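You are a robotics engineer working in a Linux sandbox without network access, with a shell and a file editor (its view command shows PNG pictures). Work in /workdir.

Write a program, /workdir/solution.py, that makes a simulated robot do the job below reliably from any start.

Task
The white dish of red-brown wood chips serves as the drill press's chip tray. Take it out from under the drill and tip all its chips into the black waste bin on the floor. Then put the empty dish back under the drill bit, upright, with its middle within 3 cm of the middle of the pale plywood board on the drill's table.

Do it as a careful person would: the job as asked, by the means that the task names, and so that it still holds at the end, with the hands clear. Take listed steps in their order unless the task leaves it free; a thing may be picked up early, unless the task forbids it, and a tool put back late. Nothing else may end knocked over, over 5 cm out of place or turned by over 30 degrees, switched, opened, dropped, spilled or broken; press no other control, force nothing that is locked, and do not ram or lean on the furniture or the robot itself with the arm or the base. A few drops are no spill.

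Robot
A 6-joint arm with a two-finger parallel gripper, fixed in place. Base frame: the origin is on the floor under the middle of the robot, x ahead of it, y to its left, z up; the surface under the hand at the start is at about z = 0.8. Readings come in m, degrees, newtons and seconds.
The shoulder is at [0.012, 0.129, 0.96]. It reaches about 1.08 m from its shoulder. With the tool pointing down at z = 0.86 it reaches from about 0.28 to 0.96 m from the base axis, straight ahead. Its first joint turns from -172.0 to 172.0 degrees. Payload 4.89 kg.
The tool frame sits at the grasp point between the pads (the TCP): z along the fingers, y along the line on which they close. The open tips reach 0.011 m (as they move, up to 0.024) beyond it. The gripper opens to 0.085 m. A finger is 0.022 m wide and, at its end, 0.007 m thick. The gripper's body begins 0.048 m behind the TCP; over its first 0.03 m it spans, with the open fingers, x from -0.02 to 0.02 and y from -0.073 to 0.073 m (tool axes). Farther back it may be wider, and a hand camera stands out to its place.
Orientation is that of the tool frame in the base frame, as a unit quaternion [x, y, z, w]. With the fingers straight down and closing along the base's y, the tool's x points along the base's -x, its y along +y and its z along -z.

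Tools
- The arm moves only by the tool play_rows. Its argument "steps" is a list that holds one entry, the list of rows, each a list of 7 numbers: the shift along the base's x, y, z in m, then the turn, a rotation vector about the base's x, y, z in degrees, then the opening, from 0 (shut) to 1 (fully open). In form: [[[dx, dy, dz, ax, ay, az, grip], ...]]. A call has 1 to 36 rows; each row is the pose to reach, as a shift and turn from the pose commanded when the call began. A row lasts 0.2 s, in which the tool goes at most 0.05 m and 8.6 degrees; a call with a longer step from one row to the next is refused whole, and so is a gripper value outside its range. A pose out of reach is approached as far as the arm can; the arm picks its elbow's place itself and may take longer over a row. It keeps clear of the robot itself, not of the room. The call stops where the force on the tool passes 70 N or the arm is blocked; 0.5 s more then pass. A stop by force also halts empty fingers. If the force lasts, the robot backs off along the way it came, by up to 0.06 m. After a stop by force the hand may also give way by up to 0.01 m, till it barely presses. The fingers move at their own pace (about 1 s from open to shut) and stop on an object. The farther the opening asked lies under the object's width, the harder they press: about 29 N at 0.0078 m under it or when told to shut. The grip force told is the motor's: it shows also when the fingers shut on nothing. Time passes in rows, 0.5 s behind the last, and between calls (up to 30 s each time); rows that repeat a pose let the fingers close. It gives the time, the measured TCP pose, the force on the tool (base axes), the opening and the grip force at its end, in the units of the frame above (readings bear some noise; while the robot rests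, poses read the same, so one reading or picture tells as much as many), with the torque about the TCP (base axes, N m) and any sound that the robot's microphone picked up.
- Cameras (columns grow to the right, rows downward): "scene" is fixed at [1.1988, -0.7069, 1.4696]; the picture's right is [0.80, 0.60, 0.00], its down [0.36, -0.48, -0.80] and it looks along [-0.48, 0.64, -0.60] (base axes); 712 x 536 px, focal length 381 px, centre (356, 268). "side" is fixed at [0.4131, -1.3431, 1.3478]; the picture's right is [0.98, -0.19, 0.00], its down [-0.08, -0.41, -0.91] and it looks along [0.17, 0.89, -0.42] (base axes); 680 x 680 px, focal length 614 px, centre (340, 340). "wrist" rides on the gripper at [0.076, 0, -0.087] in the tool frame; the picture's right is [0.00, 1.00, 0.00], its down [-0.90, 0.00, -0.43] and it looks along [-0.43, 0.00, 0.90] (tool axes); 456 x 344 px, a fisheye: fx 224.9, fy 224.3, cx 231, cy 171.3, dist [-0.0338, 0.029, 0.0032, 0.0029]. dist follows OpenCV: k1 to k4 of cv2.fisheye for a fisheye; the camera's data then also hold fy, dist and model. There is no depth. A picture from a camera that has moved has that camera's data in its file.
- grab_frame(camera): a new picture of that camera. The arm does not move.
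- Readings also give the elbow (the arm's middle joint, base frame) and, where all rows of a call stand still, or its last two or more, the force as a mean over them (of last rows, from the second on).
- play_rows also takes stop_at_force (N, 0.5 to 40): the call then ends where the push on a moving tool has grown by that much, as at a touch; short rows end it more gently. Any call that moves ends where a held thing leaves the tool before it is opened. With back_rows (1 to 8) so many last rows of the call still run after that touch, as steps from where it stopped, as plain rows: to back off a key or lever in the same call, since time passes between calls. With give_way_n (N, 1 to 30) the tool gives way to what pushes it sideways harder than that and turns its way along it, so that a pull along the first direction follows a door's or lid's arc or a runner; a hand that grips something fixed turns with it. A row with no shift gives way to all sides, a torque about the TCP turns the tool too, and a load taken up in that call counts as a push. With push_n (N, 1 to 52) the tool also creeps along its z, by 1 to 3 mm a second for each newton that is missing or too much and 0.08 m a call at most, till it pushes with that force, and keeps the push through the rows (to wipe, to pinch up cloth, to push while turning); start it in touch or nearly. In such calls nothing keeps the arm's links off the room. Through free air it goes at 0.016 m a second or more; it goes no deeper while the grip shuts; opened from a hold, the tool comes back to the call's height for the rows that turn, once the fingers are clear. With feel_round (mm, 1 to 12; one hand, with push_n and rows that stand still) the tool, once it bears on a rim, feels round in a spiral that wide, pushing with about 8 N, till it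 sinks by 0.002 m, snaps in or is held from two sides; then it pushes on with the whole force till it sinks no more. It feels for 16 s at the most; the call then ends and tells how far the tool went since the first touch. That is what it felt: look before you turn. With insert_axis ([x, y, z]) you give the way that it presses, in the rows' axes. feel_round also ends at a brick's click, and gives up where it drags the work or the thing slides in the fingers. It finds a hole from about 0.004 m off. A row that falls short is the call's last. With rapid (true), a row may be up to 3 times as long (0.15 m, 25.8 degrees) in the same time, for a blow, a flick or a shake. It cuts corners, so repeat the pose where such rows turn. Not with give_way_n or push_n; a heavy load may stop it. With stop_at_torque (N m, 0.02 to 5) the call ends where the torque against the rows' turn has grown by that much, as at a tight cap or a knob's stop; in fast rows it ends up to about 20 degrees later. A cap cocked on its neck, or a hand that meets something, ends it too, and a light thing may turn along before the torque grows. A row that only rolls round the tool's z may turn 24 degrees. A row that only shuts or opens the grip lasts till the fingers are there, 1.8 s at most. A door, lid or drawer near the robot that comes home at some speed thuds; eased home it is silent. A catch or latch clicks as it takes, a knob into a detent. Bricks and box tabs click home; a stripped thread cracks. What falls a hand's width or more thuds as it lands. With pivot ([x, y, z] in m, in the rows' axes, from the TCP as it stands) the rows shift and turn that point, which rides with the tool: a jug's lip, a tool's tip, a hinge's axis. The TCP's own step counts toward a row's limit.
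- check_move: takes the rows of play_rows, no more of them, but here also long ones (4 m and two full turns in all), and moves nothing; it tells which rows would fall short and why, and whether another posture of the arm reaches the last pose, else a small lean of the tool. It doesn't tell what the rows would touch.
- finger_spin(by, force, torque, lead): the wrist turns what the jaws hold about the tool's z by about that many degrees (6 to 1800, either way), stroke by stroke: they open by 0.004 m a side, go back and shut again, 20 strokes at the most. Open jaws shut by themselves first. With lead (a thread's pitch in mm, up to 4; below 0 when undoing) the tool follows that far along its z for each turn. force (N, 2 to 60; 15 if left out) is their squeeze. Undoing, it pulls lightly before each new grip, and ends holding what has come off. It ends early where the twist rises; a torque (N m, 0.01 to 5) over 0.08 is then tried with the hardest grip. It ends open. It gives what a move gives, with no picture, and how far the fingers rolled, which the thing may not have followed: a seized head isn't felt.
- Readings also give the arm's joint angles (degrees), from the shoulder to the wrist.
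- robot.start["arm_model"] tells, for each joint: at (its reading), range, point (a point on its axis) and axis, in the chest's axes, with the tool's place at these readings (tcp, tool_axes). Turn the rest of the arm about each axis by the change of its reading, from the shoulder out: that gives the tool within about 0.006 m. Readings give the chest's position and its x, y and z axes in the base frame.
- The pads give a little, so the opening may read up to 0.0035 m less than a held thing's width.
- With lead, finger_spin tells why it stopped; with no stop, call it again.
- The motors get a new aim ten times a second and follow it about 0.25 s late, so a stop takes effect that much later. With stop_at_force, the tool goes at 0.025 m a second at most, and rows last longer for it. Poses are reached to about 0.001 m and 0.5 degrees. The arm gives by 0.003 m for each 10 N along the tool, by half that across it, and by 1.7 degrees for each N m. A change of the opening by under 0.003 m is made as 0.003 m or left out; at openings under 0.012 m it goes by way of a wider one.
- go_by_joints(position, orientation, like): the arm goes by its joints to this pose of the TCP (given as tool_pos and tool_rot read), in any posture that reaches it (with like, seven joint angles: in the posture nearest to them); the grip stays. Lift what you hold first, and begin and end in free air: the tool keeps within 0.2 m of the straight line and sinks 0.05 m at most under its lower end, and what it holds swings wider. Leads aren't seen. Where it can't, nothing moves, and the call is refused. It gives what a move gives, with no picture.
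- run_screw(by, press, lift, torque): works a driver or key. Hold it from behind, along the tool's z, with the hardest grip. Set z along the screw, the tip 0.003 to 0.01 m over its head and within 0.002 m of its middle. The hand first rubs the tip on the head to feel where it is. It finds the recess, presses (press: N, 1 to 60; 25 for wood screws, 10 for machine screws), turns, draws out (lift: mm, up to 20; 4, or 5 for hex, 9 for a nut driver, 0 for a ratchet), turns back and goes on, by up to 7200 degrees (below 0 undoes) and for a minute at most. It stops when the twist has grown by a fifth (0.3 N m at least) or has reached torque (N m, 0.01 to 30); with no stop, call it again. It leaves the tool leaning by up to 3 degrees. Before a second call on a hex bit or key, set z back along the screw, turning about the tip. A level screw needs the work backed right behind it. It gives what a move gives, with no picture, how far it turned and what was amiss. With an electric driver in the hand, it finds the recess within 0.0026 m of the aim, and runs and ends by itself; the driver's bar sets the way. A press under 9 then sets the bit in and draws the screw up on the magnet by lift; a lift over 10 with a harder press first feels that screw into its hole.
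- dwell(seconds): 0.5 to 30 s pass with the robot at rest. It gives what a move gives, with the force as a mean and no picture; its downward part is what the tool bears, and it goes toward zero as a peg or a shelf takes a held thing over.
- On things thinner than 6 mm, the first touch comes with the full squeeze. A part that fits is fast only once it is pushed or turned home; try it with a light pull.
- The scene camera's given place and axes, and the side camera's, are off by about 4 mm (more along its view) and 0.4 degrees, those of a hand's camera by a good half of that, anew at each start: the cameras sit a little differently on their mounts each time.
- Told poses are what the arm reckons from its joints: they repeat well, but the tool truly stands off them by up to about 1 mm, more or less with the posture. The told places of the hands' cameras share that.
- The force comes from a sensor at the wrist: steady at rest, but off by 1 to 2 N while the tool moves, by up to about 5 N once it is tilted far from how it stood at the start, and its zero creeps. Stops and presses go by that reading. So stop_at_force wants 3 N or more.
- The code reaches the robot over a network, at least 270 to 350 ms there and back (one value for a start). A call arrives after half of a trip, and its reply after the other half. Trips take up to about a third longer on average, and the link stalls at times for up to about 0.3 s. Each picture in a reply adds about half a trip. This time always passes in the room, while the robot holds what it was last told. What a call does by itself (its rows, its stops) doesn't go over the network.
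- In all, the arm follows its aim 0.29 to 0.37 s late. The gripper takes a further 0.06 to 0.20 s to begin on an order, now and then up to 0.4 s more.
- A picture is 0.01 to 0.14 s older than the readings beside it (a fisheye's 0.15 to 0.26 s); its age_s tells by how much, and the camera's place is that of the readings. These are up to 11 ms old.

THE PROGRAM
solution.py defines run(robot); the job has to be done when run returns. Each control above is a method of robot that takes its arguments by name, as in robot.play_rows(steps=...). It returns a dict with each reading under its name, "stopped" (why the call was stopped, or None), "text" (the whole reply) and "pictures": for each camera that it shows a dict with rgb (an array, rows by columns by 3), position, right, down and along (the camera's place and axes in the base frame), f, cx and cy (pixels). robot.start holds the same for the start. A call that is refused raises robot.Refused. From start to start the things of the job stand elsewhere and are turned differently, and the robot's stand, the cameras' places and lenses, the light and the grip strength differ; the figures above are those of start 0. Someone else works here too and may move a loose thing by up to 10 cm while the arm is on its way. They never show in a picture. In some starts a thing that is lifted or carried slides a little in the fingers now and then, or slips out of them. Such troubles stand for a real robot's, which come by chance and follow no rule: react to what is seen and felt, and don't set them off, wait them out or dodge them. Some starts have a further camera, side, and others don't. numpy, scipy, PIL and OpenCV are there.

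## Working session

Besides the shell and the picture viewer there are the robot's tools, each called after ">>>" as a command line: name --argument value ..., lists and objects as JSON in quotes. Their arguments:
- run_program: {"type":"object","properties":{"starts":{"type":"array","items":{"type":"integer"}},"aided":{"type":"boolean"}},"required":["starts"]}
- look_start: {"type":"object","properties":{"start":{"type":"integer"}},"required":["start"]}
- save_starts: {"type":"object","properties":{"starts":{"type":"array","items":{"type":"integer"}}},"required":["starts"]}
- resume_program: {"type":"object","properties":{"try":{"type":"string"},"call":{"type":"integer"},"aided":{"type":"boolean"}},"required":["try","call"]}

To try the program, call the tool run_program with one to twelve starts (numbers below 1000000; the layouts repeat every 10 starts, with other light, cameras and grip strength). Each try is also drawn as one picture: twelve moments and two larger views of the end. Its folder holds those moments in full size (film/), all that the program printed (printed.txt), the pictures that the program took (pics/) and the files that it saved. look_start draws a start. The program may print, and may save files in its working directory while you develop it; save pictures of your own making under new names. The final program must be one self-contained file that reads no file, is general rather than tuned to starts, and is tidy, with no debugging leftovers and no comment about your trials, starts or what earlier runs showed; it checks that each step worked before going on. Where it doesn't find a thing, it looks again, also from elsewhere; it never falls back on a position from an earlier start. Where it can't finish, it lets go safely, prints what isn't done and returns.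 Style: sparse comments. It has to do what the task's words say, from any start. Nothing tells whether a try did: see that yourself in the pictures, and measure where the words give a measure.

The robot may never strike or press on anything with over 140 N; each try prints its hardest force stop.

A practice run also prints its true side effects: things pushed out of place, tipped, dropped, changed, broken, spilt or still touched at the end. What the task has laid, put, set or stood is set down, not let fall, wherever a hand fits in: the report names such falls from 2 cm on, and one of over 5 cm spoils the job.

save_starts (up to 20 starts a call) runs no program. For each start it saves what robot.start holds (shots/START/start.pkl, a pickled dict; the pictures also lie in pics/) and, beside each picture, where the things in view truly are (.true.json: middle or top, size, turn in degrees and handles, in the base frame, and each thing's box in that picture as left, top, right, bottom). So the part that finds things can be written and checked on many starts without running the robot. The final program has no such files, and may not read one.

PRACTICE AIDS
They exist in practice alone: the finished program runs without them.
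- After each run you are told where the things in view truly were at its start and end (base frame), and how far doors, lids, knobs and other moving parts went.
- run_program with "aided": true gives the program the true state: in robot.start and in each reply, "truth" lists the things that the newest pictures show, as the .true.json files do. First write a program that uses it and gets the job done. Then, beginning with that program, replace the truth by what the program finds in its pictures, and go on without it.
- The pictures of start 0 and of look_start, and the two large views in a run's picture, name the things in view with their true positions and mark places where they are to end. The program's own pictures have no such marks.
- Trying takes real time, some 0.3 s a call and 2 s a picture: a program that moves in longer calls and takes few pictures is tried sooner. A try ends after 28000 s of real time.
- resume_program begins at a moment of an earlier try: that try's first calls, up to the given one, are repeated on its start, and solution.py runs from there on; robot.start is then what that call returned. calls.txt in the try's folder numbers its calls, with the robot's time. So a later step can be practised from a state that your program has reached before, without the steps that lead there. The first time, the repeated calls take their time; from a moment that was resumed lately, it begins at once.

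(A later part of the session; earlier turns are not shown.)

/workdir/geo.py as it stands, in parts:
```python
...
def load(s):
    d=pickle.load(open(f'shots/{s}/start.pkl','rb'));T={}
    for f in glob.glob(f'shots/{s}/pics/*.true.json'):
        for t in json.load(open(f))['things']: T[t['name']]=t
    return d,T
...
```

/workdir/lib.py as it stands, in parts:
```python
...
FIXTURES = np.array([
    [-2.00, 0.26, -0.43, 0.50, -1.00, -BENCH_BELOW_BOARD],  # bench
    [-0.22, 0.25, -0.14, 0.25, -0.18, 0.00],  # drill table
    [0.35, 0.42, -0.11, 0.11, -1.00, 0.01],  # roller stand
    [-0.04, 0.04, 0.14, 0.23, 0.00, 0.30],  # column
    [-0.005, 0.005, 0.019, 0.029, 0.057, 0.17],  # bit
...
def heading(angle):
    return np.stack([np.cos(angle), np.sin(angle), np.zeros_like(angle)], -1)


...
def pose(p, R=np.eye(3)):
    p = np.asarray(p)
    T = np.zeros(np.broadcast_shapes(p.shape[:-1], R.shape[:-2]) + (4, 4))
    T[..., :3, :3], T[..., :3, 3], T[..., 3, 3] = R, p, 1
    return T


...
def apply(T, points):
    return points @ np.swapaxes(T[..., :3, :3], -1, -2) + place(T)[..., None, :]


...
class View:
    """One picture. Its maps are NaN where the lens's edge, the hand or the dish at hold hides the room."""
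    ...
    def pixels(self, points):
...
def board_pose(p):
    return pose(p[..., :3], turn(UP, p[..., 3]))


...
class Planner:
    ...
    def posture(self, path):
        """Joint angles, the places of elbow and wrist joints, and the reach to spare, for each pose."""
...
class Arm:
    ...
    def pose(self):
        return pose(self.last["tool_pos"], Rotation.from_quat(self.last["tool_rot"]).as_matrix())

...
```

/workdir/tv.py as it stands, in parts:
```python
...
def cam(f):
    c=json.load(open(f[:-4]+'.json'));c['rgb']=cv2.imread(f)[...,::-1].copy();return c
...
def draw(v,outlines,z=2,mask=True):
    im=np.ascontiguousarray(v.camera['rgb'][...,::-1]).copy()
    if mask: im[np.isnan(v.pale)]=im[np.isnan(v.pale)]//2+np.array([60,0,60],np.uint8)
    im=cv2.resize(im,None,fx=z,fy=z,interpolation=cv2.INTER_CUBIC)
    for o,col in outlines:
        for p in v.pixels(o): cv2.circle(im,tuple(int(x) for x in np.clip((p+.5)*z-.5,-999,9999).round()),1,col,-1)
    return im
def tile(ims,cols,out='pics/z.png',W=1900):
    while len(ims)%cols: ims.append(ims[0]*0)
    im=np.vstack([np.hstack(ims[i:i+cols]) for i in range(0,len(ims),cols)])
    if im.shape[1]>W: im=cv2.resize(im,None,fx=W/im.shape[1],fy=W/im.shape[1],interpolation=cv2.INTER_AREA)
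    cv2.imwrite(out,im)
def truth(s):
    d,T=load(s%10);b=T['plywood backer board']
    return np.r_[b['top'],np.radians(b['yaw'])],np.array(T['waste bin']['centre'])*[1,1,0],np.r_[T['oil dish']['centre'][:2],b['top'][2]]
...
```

```bash
cd /workdir && cat src/b_vision.py; cat build.sh ed.py tv.py t15.py; ls; ls runs | tail -30
```

```text
# ---------------------------------------------------------------- seeing

# The fingers and knuckles as the hand camera sees them when nearly shut: one half, in the tool frame.
HAND_OUTLINE = np.array([[0.012, 0, 0.028], [0.012, 0.021, 0.028], [0.016, 0.03, -0.012], [0.02, 0.045, -0.02],
                         [0.022, 0.075, -0.055], [0.05, 0.075, -0.085], [0.05, 0, -0.09]])


class View:
    """One picture. Its maps are NaN where the lens's edge, the hand or the dish at hold hides the room."""

    def __init__(self, camera, tool=None, hold=None):
        self.camera = camera
        self.position = np.asarray(camera["position"], float)
        self.axes = np.array([camera["right"], camera["down"], camera["along"]], float)
        self.tool = tool
        rgb = cv2.GaussianBlur(np.asarray(camera["rgb"], np.float32), (0, 0), 0.7)
        hidden = np.zeros(rgb.shape[:2], np.uint8)
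        if camera.get("model") == "fisheye":
            cv2.circle(hidden, (int(camera["cx"]), int(camera["cy"])), int(1.03 * camera["f"]), 1, -1)
            hidden = 1 - hidden
        if tool is not None:
            corners = np.r_[HAND_OUTLINE, HAND_OUTLINE[::-1] * [1, -1, 1]]
            outline = np.linspace(corners, np.roll(corners, -1, 0), 6, axis=1).reshape(-1, 3)
            cv2.fillPoly(hidden, [self.pixels(apply(tool, outline)).astype(np.int32)], 1)
        if hold is not None:
            dish = self.pixels(apply(tool @ hold, np.r_[circle(DISH_R + 0.004, DISH_H), circle(DISH_R - 0.01)]))
            cv2.fillConvexPoly(hidden, cv2.convexHull(dish.astype(np.int32)), 1)
        rgb[hidden > 0] = np.nan
        self.pale = np.log(rgb.min(2) + 12)
        self.bright = np.log(rgb.mean(2) + 12)
        self.warmth = np.log((rgb[..., 0] + 4) / (rgb[..., 2] + 4))
        self.chips = np.clip((np.log((rgb[..., 0] + 4) / (rgb[..., 1] + 4)) - 0.42) / 0.14, 0, 1)
        self.layers = np.dstack([self.pale, self.warmth, self.chips])

    def pixels(self, points):
        c = self.camera
        x, y, z = np.moveaxis((points - self.position) @ self.axes.T, -1, 0)
        if c.get("model") == "fisheye":
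            off = np.hypot(x, y) + 1e-9
            t = np.arctan2(off, z)
            scale = t * np.polyval(np.r_[c["dist"][::-1], 1], t * t) / off
        else:
            scale = 1 / np.maximum(z, 1e-3)
        return np.stack([c["cx"] + c["f"] * scale * x, c["cy"] + c.get("fy", c["f"]) * scale * y], -1)

    @staticmethod
    def read(image, pixels):
        grid = np.clip(pixels, -9, 9999).astype(np.float32).reshape(-1, pixels.shape[-2], 2)
        values = cv2.remap(image, grid, None, cv2.INTER_LINEAR, borderValue=[np.nan] * 4)
        return values.reshape(pixels.shape[:-1] + image.shape[2:])

    def at(self, image, points):
        return self.read(image, self.pixels(points))

    def normals(self, outline):
        """The pixels of closed outlines (anticlockwise from above), and their outward directions."""
        pixels = self.pixels(outline)
        along = np.roll(pixels, -1, -2) - np.roll(pixels, 1, -2)
        return pixels, along[..., ::-1] * [-1, 1] / (np.linalg.norm(along, axis=-1, keepdims=True) + 1e-6)

    def across(self, image, outline, gap):
        """The map read so many pixels inside of the outlines and outside of them."""
        pixels, outward = self.normals(outline)
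        return self.read(image, pixels - gap * outward), self.read(image, pixels + gap * outward)


def vote(contrast, scale):
    """Mean agreement along the last axis, from -1 to 1; hidden points count as 0."""
    return np.nan_to_num(contrast / (np.abs(contrast) + scale)).mean(-1)


def seen_mean(values):
    seen = np.isfinite(values)
    return np.where(seen, values, 0).sum(-1) / np.maximum(seen.sum(-1), 1), seen.mean(-1)


def lattice(*axes):
    return np.stack(np.meshgrid(*axes, indexing="ij"), -1).reshape(-1, len(axes))


def scored(score, candidates):
    return np.concatenate([score(part) for part in np.array_split(candidates, len(candidates) // 4000 + 1)])


def climb(score, guess, steps, reach=2, rounds=3):
    """Best parameters on a lattice about the guess, made finer each round."""
    best, steps = np.asarray(guess, float), np.asarray(steps, float)
    for _ in range(rounds):
        candidates = best + lattice(*[np.arange(-n, n + 1) * step if step else [0.0]
                                      for n, step in zip(np.broadcast_to(reach, steps.shape), steps)])
        scores = scored(score, candidates)
        best, steps, reach = candidates[scores.argmax()], steps / 2, 2
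    return best, scores.max()


def fit_mount(view, tool, opening):
    """How far the hand camera sits off its told place, in the tool frame, from the pale sides of the two pads."""
    near, far, heel, tip = opening / 2 + 0.001, opening / 2 + 0.0065, -0.029, 0.005
    sides = [([near, heel + 0.002], [near, tip - 0.002], [1, 0], 12),
             ([far, heel + 0.002], [far, tip - 0.012], [-1, 0], 8),
             ([near + 0.0015, heel], [far - 0.0015, heel], [0, 1.3], 6)]
    edge = np.concatenate([np.linspace([0.011, *a], [0.011, *b], n) for a, b, _, n in sides])
    inward = 0.0006 * np.concatenate([[[0, *way]] * n for _, _, way, n in sides])
    inside, outside = (np.r_[points, points * [1, -1, 1]] for points in (edge + inward, edge - inward))

    def score(p):
        pad, beside = (view.at(view.bright, apply(tool, points - p[:, None])) for points in (inside, outside))
        return vote(pad - beside, 0.5)

    offset, agreement = climb(score, np.zeros(3), [0.001] * 3, 9, 4)
    return offset if agreement > 0.25 else np.zeros(3)


def circle(radius, z=0.0, count=48):
    return radius * heading(np.arange(count) * 2 * np.pi / count) + z * UP


def rectangle(grow, per_side):
    corners = np.array([[1, 1, 0], [-1, 1, 0], [-1, -1, 0], [1, -1, 0]]) * [BOARD_L / 2 + grow, BOARD_W / 2 + grow, 0]
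    share = (np.arange(per_side)[:, None] + 0.5) / per_side
    return (corners[:, None] + share * (np.roll(corners, -1, 0) - corners)[:, None]).reshape(-1, 3)


def board_pose(p):
    return pose(p[..., :3], turn(UP, p[..., 3]))


def board_patch(view, p, per_side=4):
    """How well a pale, plain rectangle with a dark border on all sides fits."""
    T = board_pose(p)
    inner, outer = apply(T, rectangle(-0.016, per_side)), apply(T, rectangle(0.016, per_side))
    contrast = view.at(view.pale, inner) - view.at(view.pale, outer) - 0.25 - np.abs(view.at(view.warmth, inner))
    sides = vote(contrast.reshape(-1, 4, per_side), 0.3)
    return (sides.mean(1) + sides.min(1)) / 2


def spot_board(view, origin):
    """The likeliest board in a picture, anywhere in reach: (score, [x, y, z, yaw])."""
    cells = lattice(np.arange(-1.1, 1.2, 0.018), np.arange(-1.1, 1.1, 0.018), np.arange(0.88, 1.1, 0.035))
    reach = distance(cells[:, :2], origin[:2])
    cells = cells[(reach > 0.5) & (reach < 1.1) & (cells[:, 2] < view.position[2] - 0.15)]
    if not len(cells):
        return -1.0, None
    facing = azimuth(cells - origin)
    probes = cells[:, None] + np.array([-0.09, 0, 0.09])[:, None] * heading(facing - np.pi / 2)[:, None]
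    plain = scored(lambda P: (view.at(view.pale, P) > np.nanpercentile(view.pale, 60)).sum(1), probes) >= 2
    if not plain.any():
        return -1.0, None
    candidates = np.concatenate([np.c_[cells[plain], facing[plain] + np.radians(off - 90)]
                                 for off in range(-40, 41, 10)])
    scores = scored(lambda p: board_patch(view, p), candidates)
    fits = [climb(lambda p: board_patch(view, p, 8), candidates[i], [0.008, 0.008, 0.012, 0.06], rounds=2)
            for i in np.argsort(-scores)[:4]]
    best, score = max(fits, key=lambda fit: fit[1])
    return score, best


def board_edges(view, p, reach):
    """Where the picture darkens most across the board's outline: (pixels, normals); NaN where it doesn't."""
    pixels, outward = view.normals(apply(board_pose(p), rectangle(0, 24)))
    offsets = np.arange(-reach - 1, reach + 1.1, 0.25)
    profile = np.exp(view.read(view.pale, pixels[:, None] + offsets[:, None] * outward[:, None]))
    drop = profile[:, :-8] - profile[:, 8:]
    best = np.nan_to_num(drop).argmax(1)
    sharp = drop.max(1) > 0.12 * profile[:, 0]
    edges = np.where(sharp[:, None], pixels + offsets[4:-4][best, None] * outward, np.nan)
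    return edges, outward, np.isfinite(drop).all(1)


def fit_board(views, guess, level=False):
    """The board's outline fitted to all the views: ([x, y, z, yaw], share of its visible edge that agrees)."""
    free = np.array([1, 1, 0 if level else 1, 5])
    best, _ = climb(lambda p: sum(board_patch(view, p, 8) for view in views), guess, 0.01 * free, 3, 2)
    for reach in (14, 8, 4, 3):
        found = [board_edges(view, best, reach) for view in views]

        def misses(step):
            outline = apply(board_pose(best + step * free), rectangle(0, 24))
            return np.concatenate([((view.pixels(outline) - edges) * outward).sum(1)
                                   for view, (edges, outward, _) in zip(views, found)])

        step = least_squares(lambda step: np.nan_to_num(misses(step)), np.zeros(4), loss="cauchy", f_scale=reach / 5).x
        agrees = np.abs(misses(step)) < 2
        best = best + step * free
    visible = np.concatenate([seen for _, _, seen in found])
    return best, agrees[visible].mean() if visible.mean() > 0.35 else 0.0


def bin_patch(view, p):
    """How well a black opening with a lighter floor about it fits."""
    centres = np.c_[p, np.zeros(len(p))][:, None]
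    inner = view.at(view.bright, centres + circle(BIN_R - 0.025, BIN_H, 24))
    outer = view.at(view.bright, centres + circle(BIN_R + 0.03, BIN_H, 24))
    return vote(outer - inner - 0.15, 0.4)


def bin_edges(view, p):
    rims = np.c_[p, np.zeros(len(p))][:, None] + circle(BIN_R, BIN_H)
    inner, outer = view.across(view.bright, rims, 2.5)
    return vote(outer - inner, 0.5) + 0.5 * bin_patch(view, p)


def spot_bin(views, near, radius):
    """The likeliest bin within radius of near: (score in the best of the views, place on the floor)."""
    cells = near[:2] + lattice(np.arange(-radius, radius, 0.015), np.arange(-radius, radius, 0.015))
    best = cells[scored(lambda p: sum(bin_patch(view, p) for view in views), cells).argmax()]
    best, _ = climb(lambda p: sum(bin_edges(view, p) for view in views), best, [0.005, 0.005], 5)
    return max(bin_patch(view, best[None])[0] for view in views), np.r_[best, 0.0]


def rim_score(view, T, gap):
    """How well dish poses fit: the rim is a ring free of chips, with an edge on either side of it."""
    outer_edge = apply(T, circle(DISH_R, DISH_H - 0.001, 64))
    inner_edge = apply(T, circle(DISH_R - DISH_LIP, DISH_H, 64))
    near = ((outer_edge - outer_edge.mean(-2, keepdims=True)) * (view.position - outer_edge)).sum(-1) > 0
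    rim, beyond = view.across(view.layers, outer_edge, gap)
    within, lip = view.across(view.layers, inner_edge, gap)
    step = uniform_filter1d(np.nan_to_num(rim - beyond), 3, axis=-2, mode="wrap")
    outline = np.maximum(step[..., 0], -0.6 * step[..., 0]) + np.maximum(-step[..., 1], 0)
    stray = np.maximum(rim[..., 2], beyond[..., 2])
    stray = np.nan_to_num(np.where(near, stray, np.maximum(stray, within[..., 2])))
    inside = (lip - within)[..., 0] * np.where(near, 1, 1 - stray)
    return vote(outline * (1 - stray), 0.15) + 0.6 * vote(inside, 0.15) - stray.mean(-1)


def fit_rim(view, poses, candidates, steps, cost=lambda p: 0):
    """The best of the candidate parameters of poses, refined: (score, parameters)."""
    scores = scored(lambda p: rim_score(view, poses(p), 1.7) - cost(p), candidates)
    fits = [climb(lambda p: rim_score(view, poses(p), 1.3) - cost(p), candidates[i], steps)
            for i in np.argsort(-scores)[:10]]
    best, score = max(fits, key=lambda fit: fit[1])
    return score, best


def chips_seen(view, T):
    """The share of the dish's opening that shows chips."""
    rings = np.concatenate([circle(r, DISH_H, int(3000 * r)) for r in np.arange(0.002, DISH_R - 0.006, 0.002)])
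    return seen_mean(view.at(view.chips, apply(T, rings)))[0]


def strays_seen(view, T):
    """At how many points of the dish's floor, 2 mm apart, a single chip shows."""
    floor = np.concatenate([circle(r, 0.005, int(3000 * r)) for r in np.arange(0.002, 0.04, 0.002)])
    warmth = view.at(view.warmth, apply(T, floor))
    return np.count_nonzero(warmth > seen_mean(warmth)[0] + 0.3)


def spot_chips(view, near, radius):
    """The foot of the likeliest dish with chips about near: (score, place)."""
    cells = near + lattice(np.arange(-radius, radius, 0.005), np.arange(-radius, radius, 0.005), [0.0])
    disc, ring = np.r_[circle(0.01, 0.02, 6), circle(0.024, 0.02, 14)], circle(DISH_R - 0.002, DISH_H, 24)

    def score(p):
        chips, seen = seen_mean(view.at(view.chips, p[:, None] + disc))
        white, _ = seen_mean(np.clip(1.3 - 2 * view.at(view.warmth, p[:, None] + ring), 0, 1))
        return chips * white * np.minimum(2 * seen, 1)

    scores = scored(score, cells)
    return scores.max(), cells[scores.argmax()]


def fit_standing(view, near, radius, cost=lambda p: 0):
    """The dish standing upright within radius of near, at that height: (score, place)."""
    span = np.arange(-radius, radius, 0.002)
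    return fit_rim(view, pose, near + lattice(span, span, [0.0]), [0.001, 0.001, 0], cost)


def fit_empty(view, near, radius):
    """As fit_standing, for a dish that is white within."""
    dark = np.clip((np.nanpercentile(view.pale, 95) - view.pale - 0.85) / 0.3, 0, 1) * (1 - view.chips)
    opening = np.r_[circle(0.02, DISH_H, 8), circle(0.04, DISH_H, 24)]
    return fit_standing(view, near, radius, lambda p: 2 * seen_mean(view.at(dark, p[:, None] + opening))[0])


def slid_hold(p):
    """The hold after a slide along the fingers, and a droop and a roll about the pads."""
    pads = np.array([0, 0, FINGERTIP - 0.012])
    R = turn([1, 0, 0], p[..., 1]) @ turn([0, 1, 0], p[..., 2])
    return pose(pads - R @ pads + p[..., :1] * UP, R) @ IDEAL_HOLD


def fit_slip(view, last_slide):
    """How the dish has moved in the fingers: (score, [slide, droop, roll])."""
    angles = np.radians(np.arange(-6, 7, 2))
    return fit_rim(view, lambda p: view.tool @ slid_hold(p), lattice(np.arange(-0.002, 0.03, 0.0015), angles, angles),
                   [0.0007, 0.015, 0.015], lambda p: np.abs(p - [last_slide, 0, 0]) @ [2.0, 0.7, 0.5])


def is_bare(view, spot):
    """Whether the bench shows nothing but wood about the spot."""
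    warmth = view.at(view.warmth, spot + np.concatenate([circle(r, count=24) for r in (0.02, 0.04, 0.06, 0.075)]))
    warmth = warmth[np.isfinite(warmth)]
    return len(warmth) > 60 and np.median(warmth) > 0.2 and np.ptp(warmth) < 0.5
#!/bin/bash
cd /workdir; cat src/*.py > lib.py
if [ "$1" = final ]; then cp lib.py solution.py; else cat lib.py dev/log.py > solution.py; fi
python3 -c "import solution"
def sub(path, old, new):
    s=open(path).read(); assert s.count(old)==1,(path,old,s.count(old)); open(path,'w').write(s.replace(old,new))
def between(path, a, b, new):
    s=open(path).read(); i=s.index(a); j=s.index(b,i) if b else len(s); open(path,'w').write(s[:i]+new+s[j:])
A,B,C,D,E,L='src/a_base.py','src/b_vision.py','src/c_plan.py','src/d_arm.py','src/e_job.py','dev/log.py'
from lib import *
import json,glob,pickle,re
from geo import load
np.set_printoptions(linewidth=200,suppress=True,precision=4)
def cam(f):
    c=json.load(open(f[:-4]+'.json'));c['rgb']=cv2.imread(f)[...,::-1].copy();return c
def campose(c): 
    U,_,V=np.linalg.svd(np.array([c['right'],c['down'],c['along']]).T)
    return pose(c['position'],U@V)
def mount(s):
    d,T=load(s)
    return np.linalg.inv(campose(d['pictures']['wrist']))@pose(d['tool_pos'],Rotation.from_quat(d['tool_rot']).as_matrix())
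def wview(f,M):
    c=cam(f);return View(c,campose(c)@M)
def draw(v,outlines,z=2,mask=True):
    im=np.ascontiguousarray(v.camera['rgb'][...,::-1]).copy()
    if mask: im[np.isnan(v.pale)]=im[np.isnan(v.pale)]//2+np.array([60,0,60],np.uint8)
    im=cv2.resize(im,None,fx=z,fy=z,interpolation=cv2.INTER_CUBIC)
    for o,col in outlines:
        for p in v.pixels(o): cv2.circle(im,tuple(int(x) for x in np.clip((p+.5)*z-.5,-999,9999).round()),1,col,-1)
    return im
def tile(ims,cols,out='pics/z.png',W=1900):
    while len(ims)%cols: ims.append(ims[0]*0)
    im=np.vstack([np.hstack(ims[i:i+cols]) for i in range(0,len(ims),cols)])
    if im.shape[1]>W: im=cv2.resize(im,None,fx=W/im.shape[1],fy=W/im.shape[1],interpolation=cv2.INTER_AREA)
    cv2.imwrite(out,im)
def truth(s):
    d,T=load(s%10);b=T['plywood backer board']
    return np.r_[b['top'],np.radians(b['yaw'])],np.array(T['waste bin']['centre'])*[1,1,0],np.r_[T['oil dish']['centre'][:2],b['top'][2]]
def runviews(run):
    rec=pickle.load(open(f'runs/{run}/rec.pkl','rb'));fs=[f for f in sorted(glob.glob(f'runs/{run}/pics/*.png')) if '/000_' not in f]
    assert len(rec)==len(fs),(len(rec),len(fs))
    for r,f in zip(rec,fs):
        r['file']=f;r['view']=View(cam(f),r['tool'] if r['camera']=='wrist' else None)
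    return rec
from tv import *
class R: pass
for s in range(10):
    d,T=load(s);r=R();r.start=d;j=Job(r);k=j.plan;tb,tn,td=truth(s);k.board=board_pose(tb);k.bin=tn
    j.hold=IDEAL_HOLD;P=j.held_at(j.by_board(0,-.15,.05),j.inward)
    w,tip=next(k.pours(P,IDEAL_HOLD,TIPS[0]))
    out=[s,np.degrees(k.posture(tip)[0][-1]).round(),[len(k.rolling(tip[-1],IDEAL_HOLD,x))-1 for x in(1,-1)]]
    for sense in (1,-1):
        path=tip[-1]@pose(np.zeros(3),turn(UP,sense*np.radians(np.arange(0,121,10))))
        out.append(int(np.cumprod(k.room(np.r_[tip,path],IDEAL_HOLD)[20:]>.03).sum()-1))
    print(*out)
print(np.degrees(k.limits))
build.sh
crops.py
dev
ed.py
ends.py
exp
geo.py
lib.py
mont.py
pics
runs
seqpics.py
sheet.py
shots
slides.py
solution.py
solution_v1.py
src
src_v2
start0
strays.sh
summ.py
t1.py
t10.py
t11.py
t12.py
t13.py
t14.py
t15.py
t16.py
t17.py
t2.py
t3.py
t4.py
t5.py
t6.py
t7.py
t8.py
t9.py
t_board.py
t_plan.py
t_plan2.py
t_plan3.py
tv.py
016_start10
016_start12
016_start14
016_start15
016_start18
017_start18
018_start18
019_start14
019_start18
020_start13
020_start16
020_start17
020_start19
020_start21
021_start16
022_start16
023_start22
023_start26
024_start20
025_start100
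025_start101
025_start102
025_start103
025_start104
025_start105
025_start106
025_start107
025_start108
025_start109
026_start101
```

```bash
cd /workdir && cat dev/log.py; tail -30 runs/026_start101/log.txt; ls runs/026_start101 runs/026_start101/pics | head -80; python3 -c "
from tv import *
d,T=load(1)
for k,v in T.items(): print(k,v)
print(d['arm_model'])
"
```

```text
import pickle as _pk, time as _time, functools as _ft
np.set_printoptions(linewidth=220, suppress=True, precision=4)
_REC = []
_S = {}
def _truth(name):
    return _S.get(name)
class _Robot:
    def __init__(self, robot):
        self._r = robot; self.start = robot.start; self.Refused = robot.Refused; self.n = 0; self._note(robot.start); self.t = 0
    def _note(self, r):
        for t in r.get("truth", []) or []:
            _S[t["name"]] = t
        _S["fresh"] = [t["name"] for t in r.get("truth", []) or []]
    def __getattr__(self, name):
        def call(**kw):
            r = getattr(self._r, name)(**kw); self.n += 1; self._note(r); self.t = r.get("time_s", self.t)
            if name == "grab_frame":
                _REC.append(dict(n=self.n, camera=kw["camera"], tag=_S.get("tag"), tool=_S["job"].arm.pose, truth={k: _S[k] for k in _S["fresh"]}, emptied=_S["job"].pours > 0, hold=_S["job"].hold))
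            elif name == "play_rows":
                odd = [l[:150] for l in r["text"].split("\n") if any(w in l for w in ("reach", "heard", "sound"))]
                if r["stopped"] or odd or "short" in r["text"]:
                    print("   [%d]" % self.n, (r["stopped"] or "")[:90], r["contact_force"], r["width"], odd)
            return r
        return call
def _dish():
    d = _truth("oil dish")
    if d is None: return ""
    T = _S["job"].arm.pose
    return "true rel %s tilt %s foot %s%s" % (((np.array(d["centre"]) - T[:3, 3]) @ T[:3, :3] * 1000).round(1), d["tilt"], d["foot_top_z"][0], "" if "oil dish" in _S["fresh"] else " (stale)")
def _wrap_method(name):
    f = getattr(Job, name)
    def g(self, *a, **k):
        print("%s [%d] t=%.0f" % (name, self.robot.n, self.robot.t), np.round(place(self.arm.pose), 3)); old = _S.get("tag"); _S["tag"] = name
        try:
            return f(self, *a, **k)
        except Exception as e:
            if not getattr(e, "told", 0): print("   !!", name, type(e).__name__, e); e.told = 1
            raise
        finally:
            _S["tag"] = old
    setattr(Job, name, g)
for _n in "find_board find_bin find_dish take close_on lift_out set_down rest recover go_to_bin empty put_back inspect give_up".split():
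    _wrap_method(_n)
def _wrap_fn(name, text):
    f = globals()[name]
    def g(*a, **k):
        r = f(*a, **k); print("   [%d] %s" % (_S["robot"].n, name), text(r, a)); return r
    globals()[name] = g
def _err(p, name, key):
    t = _truth(name)
    return "" if t is None or p is None else "err %s" % ((p[:3] - np.array(t[key])) * 1000).round(1)[:3 if key == "top" else 2]
_wrap_fn("spot_board", lambda r, a: "%.2f %s %s" % (r[0], r[1], _err(r[1], "plywood backer board", "top")))
_wrap_fn("fit_board", lambda r, a: "%.2f %s %s" % (r[1], r[0], _err(r[0], "plywood backer board", "top")))
_wrap_fn("spot_bin", lambda r, a: "%.2f %s %s" % (r[0], r[1], _err(r[1], "waste bin", "centre")))
_wrap_fn("spot_chips", lambda r, a: "%.2f %s %s" % (r[0], r[1], _err(r[1], "oil dish", "centre")))
_wrap_fn("fit_standing", lambda r, a: "%.2f %s %s" % (r[0], r[1], _err(r[1], "oil dish", "centre")))
_wrap_fn("fit_slip", lambda r, a: "%.2f slide %.1f %s est rel %s w %s %s at %s" % (r[0], r[1][0] * 1000, np.degrees(r[1][1:]).round(1), (apply(slid_hold(r[1]), np.array([[0, 0, DISH_H / 2]]))[0] * 1000).round(1), _S["job"].arm.last["width"], _dish(), place(_S["job"].arm.pose).round(2)))
_wrap_fn("chips_seen", lambda r, a: "%.4f" % r)
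_wrap_fn("strays_seen", lambda r, a: r)
_wrap_fn("fit_mount", lambda r, a: r * 1000)
_wrap_fn("is_bare", lambda r, a: r)
_tipping, _pour = Planner.tipping, Planner.pour
def _t(self, hold, *o):
    _S["option"] = o; return _tipping(self, hold, *o)
def _p(self, *a):
    way, tip = _pour(self, *a)
    o = _S["option"]; print("   pour", np.round(o[:2], 3), np.degrees(o[2:]).round(), "way %.2f" % step_lengths(way).sum()); return way, tip
Planner.tipping, Planner.pour = _t, _p
_init = Job.__init__
def _i(self, robot):
    _init(self, robot); _S["job"] = self
Job.__init__ = _i
_run = run
def run(robot):
    _S.clear(); _REC.clear()
    r = _S['robot'] = _Robot(robot)
    import sys; out = sys.stdout; sys.stdout = open('log.txt', 'w')
    try:
        _run(r)
    finally:
        print("END t=%.0f calls %d" % (r.t, r.n))
        sys.stdout.close(); sys.stdout = out
        print("".join(l for l in open("log.txt") if l.startswith(("END", "Not", "The")) or "strays" in l))
        _pk.dump(_REC, open("rec.pkl", "wb"))
_step = Arm.step
def _st(self, rows, **o):
    ok = _step(self, rows, **o)
    if not ok and not o:
        print("   MISSED", (place(self.pose) - place(rows[-1])).round(3), np.degrees(rotation_between(self.pose, rows[-1])).round(1), self.last["text"][:900].replace("\n", " | "))
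        print("   planned q", np.degrees(_S["job"].plan.posture(rows)[0][[0, -1]]).round())
    return ok
Arm.step = _st
   [131] fit_standing 0.64 [0.2015 0.4111 0.8014] err [0.5 1.1]
close_on [131] t=269 [0.247 0.458 0.872]
   [134] stopped in row 10: the force on the tool changed by as much as was asked; the commanded po [1.1, -1.9, -0.4] 0.0099 []
   [138] fit_slip 0.38 slide 3.3 [ 1.8 -0.2] est rel [ -0.1 -36.8  30.9] w 0.006 true rel [  1.3 -36.4  30.2] tilt 0 foot 0.8 at [0.23 0.44 0.83]
lift_out [138] t=284 [0.233 0.445 0.829]
   [141] fit_slip 0.37 slide 3.5 [2. 0.] est rel [  0.  -36.9  30.9] w 0.006 true rel [  0.8 -36.8  30.7] tilt 1 foot 0.849 at [0.23 0.44 0.88]
empty [141] t=288 [0.233 0.445 0.879]
go_to_bin [141] t=288 [0.233 0.445 0.879]
   pour [0.26 0.  ] [150. -40.] way 0.80
   [143] fit_slip 0.35 slide 5.4 [2.2 0.9] est rel [  0.3 -36.9  32.7] w 0.0057 true rel [  1.2 -35.8  32.1] tilt 2 foot 0.846 at [0.39 0.32 0.88]
   [145] fit_slip 0.33 slide 5.1 [2.  2.1] est rel [  0.6 -36.9  32.5] w 0.0057 true rel [  1.3 -35.9  32.1] tilt 2 foot 0.76 at [0.55 0.3  0.79]
   [145] spot_bin 0.43 [0.83   0.2675 0.    ] err [-6.  -1.5]
   [147] fit_slip 0.34 slide 4.2 [2.  2.6] est rel [  0.8 -36.9  31.6] w 0.0057 true rel [  0.2 -36.8  31.9] tilt 2 foot 0.664 at [0.72 0.26 0.7 ]
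   [147] spot_bin 0.54 [0.835  0.2675 0.    ] err [-1.  -1.5]
   [149] fit_slip 0.29 slide 1.9 [0. 0.] est rel [  0.  -36.3  30.6] w 0.0057 true rel [  1.1 -36.6  32.8] tilt 2 foot 0.574 at [0.88 0.17 0.61]
   [149] spot_bin 0.36 [0.8362 0.2725 0.    ] err [0.2 3.5]
   [151] stopped in row 29: the arm was blocked (upper arm on something outside); the commanded pos [0.4, 0.8, -3.7] 0.0051 []
   MISSED [ 0.002 -0.001  0.003] [-0.4 -1.8  0.8] time_s: 315.4 | tool_pos: [0.79, 0.2757, 0.6854] | tool_rot: [0.455, 0.37, 0.511, 0.628] | contact_force: [0.4, 0.8, -3.7] | wrist_torque: [0.04, -0.22, -0.14] | width: 0.0051 | grasp_force: 30.0 | joint angles: [19.6, 105.4, 0.0, 42.2, 258.7, 119.6, 79.2] | elbow: [0.4439, 0.1439, 0.8472] | joints allow a turn about the tool's z of: [90.0, -250.0] | the upper arm leant on something, up to 33 N | chest position: [-0.0, 0.0, 0.96] | chest axes: [[1.0, 0.0, 0.0], [0.0, 1.0, 0.0], [0.0, 0.0, 1.0]] | stops so far: 1 | stopped in row 29: the arm was blocked (upper arm on something outside); the commanded pose is now the measured one
   planned q [[ 15.  69.  68. 168. 118. 129.]
 [ 19. 107.  40. 260. 118.  79.]]
   !! empty Trouble the arm was stopped on its way
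Not done: chips are left in the dish, and the dish isn't back on the middle of the board: the arm was stopped on its way.
give_up [151] t=315 [0.79  0.276 0.685]
rest [151] t=315 [0.79  0.276 0.685]
   [153] fit_slip 0.25 slide 6.1 [ 0.9 -0.5] est rel [ -0.1 -36.6  34.2] w 0.0048 true rel [  2.  -37.1  36.2] tilt 88 foot 0.659 at [0.6  0.41 0.78]
   [155] fit_slip 0.20 slide 5.3 [0.  0.2] est rel [  0.1 -36.3  34. ] w 0.0048 true rel [  2.  -35.8  36.5] tilt 43 foot 0.774 at [0.38 0.46 0.88]
   [157] fit_slip 0.38 slide 9.7 [0. 0.] est rel [  0.  -36.3  38.4] w 0.0048 true rel [  1.  -34.7  43.8] tilt 3 foot 0.805 at [0.16 0.42 0.85]
set_down [157] t=330 [0.156 0.419 0.85 ]
   [158] stopped in row 10: the force on the tool changed by as much as was asked; the commanded po [-0.5, -0.6, -0.1] 0.0048 []
END t=343 calls 161
runs/026_start101:
calls.txt
film
film.png
log.txt
pics
printed.txt
rec.pkl
solution.py

runs/026_start101/pics:
000_scene.json
000_scene.png
000_side.json
000_side.png
000_wrist.json
000_wrist.png
005_wrist.json
005_wrist.png
008_wrist.json
008_wrist.png
009_scene.json
009_scene.png
010_side.json
010_side.png
012_wrist.json
012_wrist.png
015_wrist.json
015_wrist.png
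021_wrist.json
021_wrist.png
025_wrist.json
025_wrist.png
027_wrist.json
027_wrist.png
030_wrist.json
030_wrist.png
032_wrist.json
032_wrist.png
035_wrist.json
035_wrist.png
037_wrist.json
037_wrist.png
040_wrist.json
040_wrist.png
042_wrist.json
042_wrist.png
045_wrist.json
045_wrist.png
051_wrist.json
051_wrist.png
060_wrist.json
060_wrist.png
064_wrist.json
064_wrist.png
066_wrist.json
066_wrist.png
069_wrist.json
069_wrist.png
071_wrist.json
071_wrist.png
074_wrist.json
074_wrist.png
076_wrist.json
076_wrist.png
082_wrist.json
082_wrist.png
091_wrist.json
091_wrist.png
094_wrist.json
094_wrist.png
097_wrist.json
097_wrist.png
099_wrist.json
099_wrist.png
101_wrist.json
101_wrist.png
104_wrist.json
104_wrist.png
106_wrist.json
oil dish {'name': 'oil dish', 'centre': [0.021, 0.698, 0.999], 'size': [0.1, 0.098, 0.034], 'yaw': 0.0, 'tilt': 0, 'foot_top_z': [0.982, 1.016], 'box': [163, 331, 260, 415]}
waste bin {'name': 'waste bin', 'centre': [0.836, 0.269, 0.175], 'size': [0.312, 0.312, 0.351], 'yaw': -111.0, 'tilt': 0, 'foot_top_z': [0.0, 0.351], 'box': [388, 223, 508, 300]}
plywood backer board {'name': 'plywood backer board', 'top': [0.05, 0.726, 0.982], 'size': [0.3, 0.16], 'yaw': 0.0}
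drill press switch {'name': 'drill press switch', 'centre': [0.043, 0.667, 1.332], 'handles': [[0.043, 0.658, 1.328]], 'moves': 'turns', 'axis': [-1.0, 0.0, 0.0], 'pivot': [0.043, 0.682, 1.339], 'now': -25.0, 'shut_open': [-25.0, 25.0], 'box': [167, 61, 218, 103]}
drill quill {'name': 'drill quill', 'centre': [0.05, 0.75, 1.289], 'moves': 'slides', 'axis': [0.0, 0.0, -1.0], 'now': 0.0, 'shut_open': [0.0, 0.06], 'box': [96, 177, 148, 212]}
quill lock lever {'name': 'quill lock lever', 'centre': [-0.026, 0.739, 1.28], 'handles': [[-0.03, 0.73, 1.255]], 'moves': 'turns', 'axis': [1.0, 0.0, 0.0], 'pivot': [-0.003, 0.745, 1.297], 'now': 70.0, 'shut_open': [0.0, 70.0], 'box': [56, 151, 132, 250]}
drill chuck {'name': 'drill chuck', 'centre': [0.05, 0.75, 1.181], 'moves': 'turns', 'axis': [0.0, 0.0, -1.0], 'pivot': [0.05, 0.75, 1.188], 'now': 0.0, 'shut_open': [0.0, 360.0], 'box': [103, 198, 165, 334]}
feed handle {'name': 'feed handle', 'centre': [0.156, 0.8, 1.327], 'handles': [[0.172, 0.722, 1.438]], 'moves': 'turns', 'axis': [1.0, 0.0, 0.0], 'pivot': [0.12, 0.8, 1.327], 'now': 0.0, 'shut_open': [0.0, 170.0], 'box': [158, 134, 175, 152]}
{'at': [58.61, -14.54, 0.0, 79.26, 64.71, 89.98, 58.63], 'range': [[-170.0, 170.0], [-95.0, 112.0], [0.0, 0.0], [2.0, 164.0], [-66.0, 273.0], [-170.0, 170.0], [-175.0, 175.0]], 'point': [[0.06, 0.0, 0.0], [-0.0578, 0.0719, 0.0], [-0.0578, 0.0719, 0.0], [-0.0015, -0.0874, 0.4114], [0.1831, 0.2152, 0.5788], [0.0747, 0.2813, 0.5788], [0.1267, 0.3667, 0.4787]], 'axis': [[0.0, 0.0, 1.0], [-0.8537, 0.5208, 0.0], [0.0, 0.0, 0.0], [-0.8537, 0.5208, 0.0], [0.8537, -0.5208, 0.0], [-0.5208, -0.8537, 0.0002], [-0.0004, 0.0, -1.0]], 'slides': [False, False, False, False, False, False, False], 'tcp': [0.1267, 0.3667, 0.3367], 'tool_axes': [[-1.0, 0.0004,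 0.0004], [0.0004, 1.0, 0.0], [-0.0004, 0.0, -1.0]]}
```

View /workdir/runs/026_start101/film.png

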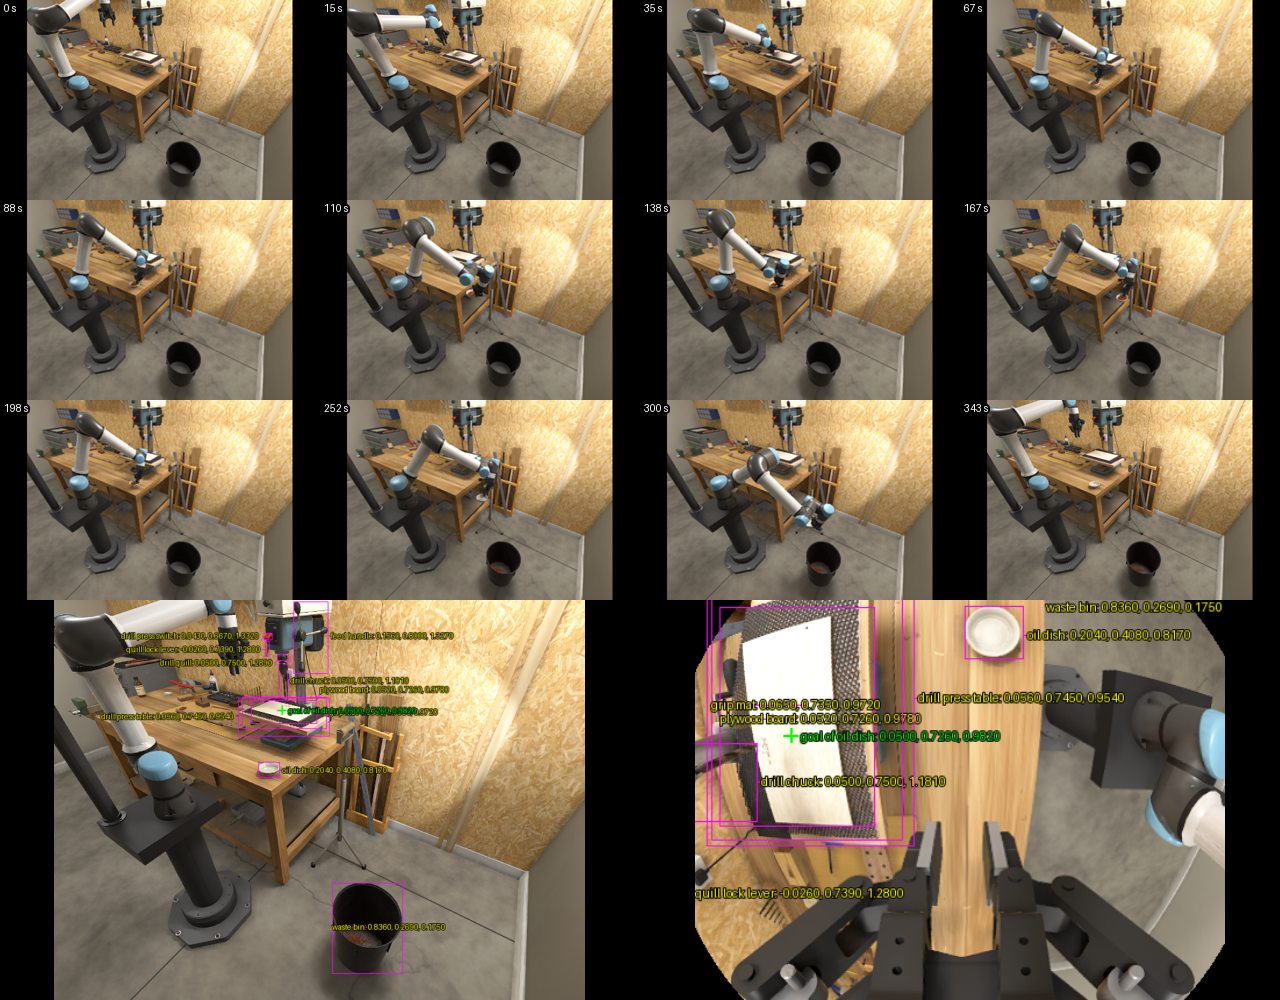

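```bash
cd /workdir && cat > t18.py <<'E'
from tv import *
d,T=load(1);k=Planner(d);tb,tn,td=truth(1);k.board=board_pose(tb);k.bin=tn
print(k.origin,k.side,k.upper,k.fore,k.neck,k.hand)
P=pose([0.79,0.2757,0.6854],Rotation.from_quat([0.455,0.37,0.511,0.628]).as_matrix())
q,j,sp=k.posture(P[None]);print(np.degrees(q),j)
left=heading(q[0,0]+np.pi/2)
a=k.origin+k.side[1]*left; b=j[0,0]+(k.side[1]-k.side[3])*left
for s in np.linspace(0,1,11):
    p=a+s*(b-a); l=apply(np.linalg.inv(k.board),p[None])[0]
    o=np.maximum(np.maximum(FIXTURES[0,0::2]-l,l-FIXTURES[0,1::2]),0)
    print(s.round(1),p,np.linalg.norm(o).round(3))
# draw bench box on scene/side for each layout
ims=[]
for s in (1,8):
  d,T=load(s);tb,tn,td=truth(s);B=board_pose(tb)
  for n in d['pictures']:
    if n=='wrist': continue
    v=View(d['pictures'][n]);f=FIXTURES[0]
    o=np.r_[np.linspace([f[1],f[2],f[5]],[f[1],.4,f[5]],30),np.linspace([f[1],f[2],f[5]],[-.8,f[2],f[5]],30)]
    im=draw(v,[(apply(B,o),(0,255,0))],z=3,mask=False)
    c=(v.pixels(apply(B,o[:1]))[0]*3).astype(int)
    im=cv2.copyMakeBorder(im,300,300,300,300,0)
    ims.append(im[c[1]+50:c[1]+550,c[0]+50:c[0]+550])
tile(ims,2)
E
python3 t18.py
```

```text
[0.06   0.0001 0.96  ] [0.     0.138  0.138  0.007  0.007  0.134  0.1341] 0.42500171614737 0.392003417191294 0.10003600000000003 0.24208001294181872
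[[ 19.6433 105.3242  42.316  258.6653 119.664   79.2469]] [[[0.4437 0.1445 0.8477]
  [0.6413 0.215  0.5166]
  [0.5986 0.3346 0.5166]
  [0.5648 0.3225 0.6099]]]
0.0 [0.0136 0.1301 0.96  ] 0.231
0.1 [0.0522 0.1439 0.9488] 0.213
0.2 [0.0908 0.1576 0.9375] 0.195
0.3 [0.1294 0.1714 0.9263] 0.177
0.4 [0.168  0.1852 0.9151] 0.16
0.5 [0.2066 0.199  0.9038] 0.142
0.6 [0.2452 0.2128 0.8926] 0.125
0.7 [0.2838 0.2265 0.8814] 0.107
0.8 [0.3224 0.2403 0.8701] 0.09
0.9 [0.361  0.2541 0.8589] 0.088
1.0 [0.3996 0.2679 0.8477] 0.105
```

View /workdir/pics/z.png

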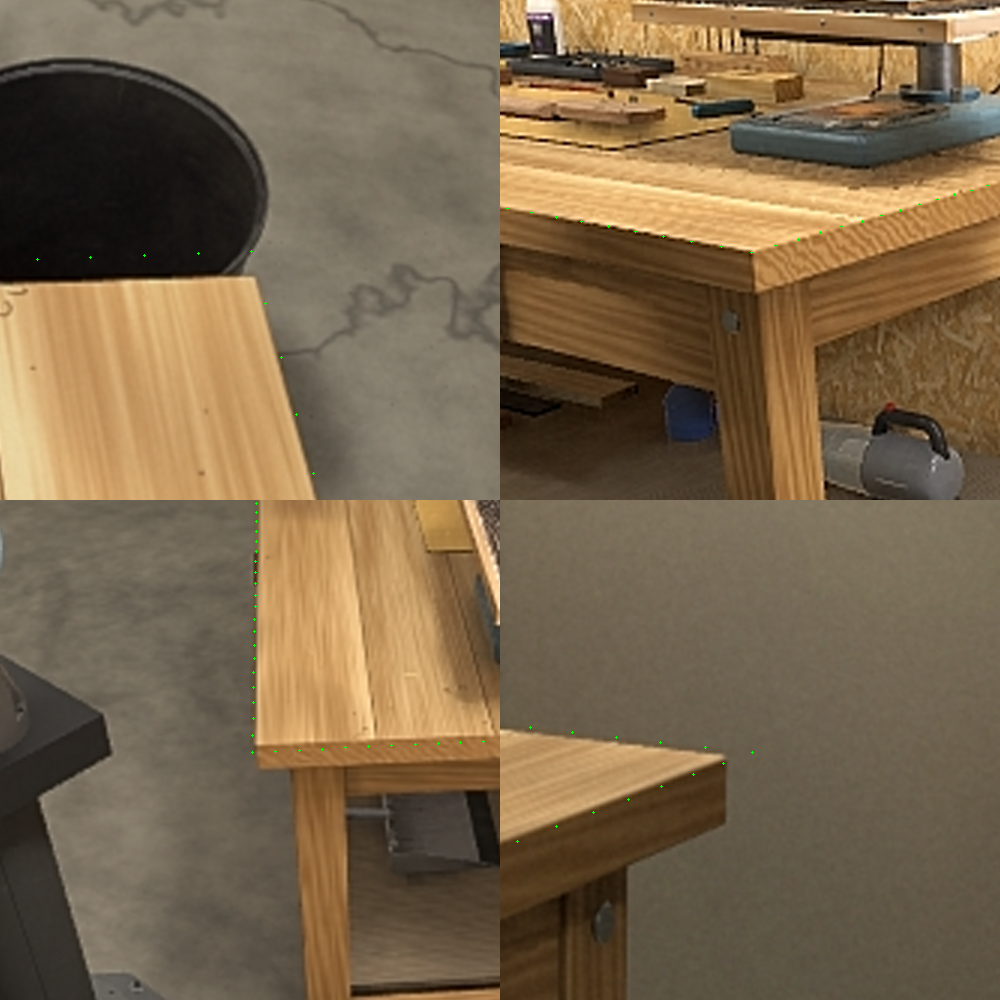

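```bash
cd /workdir && cat > solution.py <<'E'
def run(robot):
    print(robot.start["text"])
    for c in ("scene","side"):
        robot.grab_frame(camera=c)
E
sed -n 148,154p runs/026_start101/calls.txt | cut -c1-200
```

```text
148 303.5 s play_rows
149 303.8 s grab_frame
150 308.8 s play_rows
151 315.4 s play_rows
152 319.9 s play_rows
153 320.2 s grab_frame
154 325.0 s play_rows
```

>>> resume_program --try "026_start101" --call 151 --aided true

```text
start 101: the program ran to its end; ended at 317 s after 2 calls; force stops 0; side effects: oil dish tipped; oil dish is still touched; picture: runs/027_start101/film.png
truly, at the start (base frame, m): oil dish middle [0.021, 0.698, 0.999], turned 0.0 degrees; waste bin middle [0.836, 0.269, 0.175], turned -111.0 degrees; plywood backer board top [0.05, 0.726, 0.982], turned 0.0 degrees; drill press switch middle [0.043, 0.667, 1.332], turned to -25.0 degrees (shut -25.0, open 25.0); quill lock lever middle [-0.026, 0.739, 1.28], turned to 70.0 degrees (shut 0.0, open 70.0); drill quill middle [0.05, 0.75, 1.289], slid to 0.0 (shut 0.0, open 0.06); drill chuck middle [0.05, 0.75, 1.181], turned to 0.0 degrees (shut 0.0, open 360.0); feed handle middle [0.156, 0.8, 1.327], turned to 0.0 degrees (shut 0.0, open 170.0); plywood board middle [0.051, 0.726, 0.978], turned 0.0 degrees; grip mat middle [0.065, 0.735, 0.972], its own corners [[-0.14, 0.602, 0.972], [0.261, 0.602, 0.972], [0.273, 0.81, 0.972], [-0.14, 0.9, 0.972]], 100% lying open
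truly, at the end (base frame, m): oil dish middle [0.83, 0.269, 0.66], turned 42.0 degrees; waste bin middle [0.836, 0.269, 0.175], turned -111.0 degrees; plywood backer board top [0.05, 0.726, 0.982], turned 0.0 degrees
truly, parts that move: drill press switch turns from -25 (shut) to 25 (open) degrees: -25 at the start, -25 to -25 on the way, -25 at the end; quill lock lever turns from 0 (shut) to 70 (open) degrees: 70 at the start, 70 to 70 on the way, 70 at the end; drill quill slides from 0 (shut) to 60 (open) mm: 0 at the start, 0 to 0 on the way, 0 at the end; drill chuck turns from 0 (shut) to 360 (open) degrees: 0 at the start, 0 to 0 on the way, 0 at the end; feed handle turns from 0 (shut) to 170 (open) degrees: 0 at the start, 0 to 0 on the way, 0 at the end; drill press table slides from 0 (shut) to 40 (open) mm: 0 at the start, 0 to 0 on the way, 0 at the end; table crank turns from 0 (shut) to 1800 (open) degrees: 0 at the start, 0 to 0 on the way, 0 at the end; support roller turns from 0 (shut) to 360 (open) degrees: -0 at the start, -0 to -0 on the way, -0 at the end
time_s: 315.4
tool_pos: [0.7903, 0.2758, 0.6854]
tool_rot: [0.455, 0.37, 0.511, 0.628]
contact_force: [0.4, 0.8, -3.7]
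wrist_torque: [0.04, -0.22, -0.14]
width: 0.0051
grasp_force: 30.5
joint angles: [19.6, 105.4, 0.0, 42.2, 258.7, 119.6, 79.2]
elbow: [0.444, 0.144, 0.8469]
joints allow a turn about the tool's z of: [90.0, -250.0]
the upper arm leant on something, up to 33 N
chest position: [-0.0, 0.0, 0.96]
chest axes: [[1.0, 0.0, 0.0], [0.0, 1.0, 0.0], [0.0, 0.0, 1.0]]
stops so far: 1
stopped in row 29: the arm was blocked (upper arm on something outside); the commanded pose is now the measured one
```

```bash
cd /workdir && ./build.sh; ls runs/027_start101/pics | tail -6; python3 - <<'E'
from tv import *
fs=sorted(glob.glob('runs/027_start101/pics/*.png'))
d,T=load(1);k=Planner(d)
P=pose([0.79,0.2757,0.6854],Rotation.from_quat([0.455,0.37,0.511,0.628]).as_matrix())
q,j,sp=k.posture(P[None]);left=heading(q[0,0]+np.pi/2)
a=k.origin+k.side[1]*left; b=j[0,0]+(k.side[1]-k.side[3])*left
ims=[]
for f in [f for f in fs if 'wrist' not in f][-2:]:
    v=View(cam(f)); im=draw(v,[(np.linspace(a,b,11),(0,255,0)),(np.array([[.31,.296,.8]]),(0,0,255))],z=3,mask=False)
    c=(v.pixels(np.array([[.31,.27,.83]]))[0]*3).astype(int)
    im=cv2.copyMakeBorder(im,500,500,500,500,0)
    ims.append(im[c[1]+50:c[1]+950,c[0]+50:c[0]+950]);print(f)
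tile(ims,2)
E
```

```text
186_scene.json
186_scene.png
187_side.json
187_side.png
runs/027_start101/pics/186_scene.png
runs/027_start101/pics/187_side.png
```

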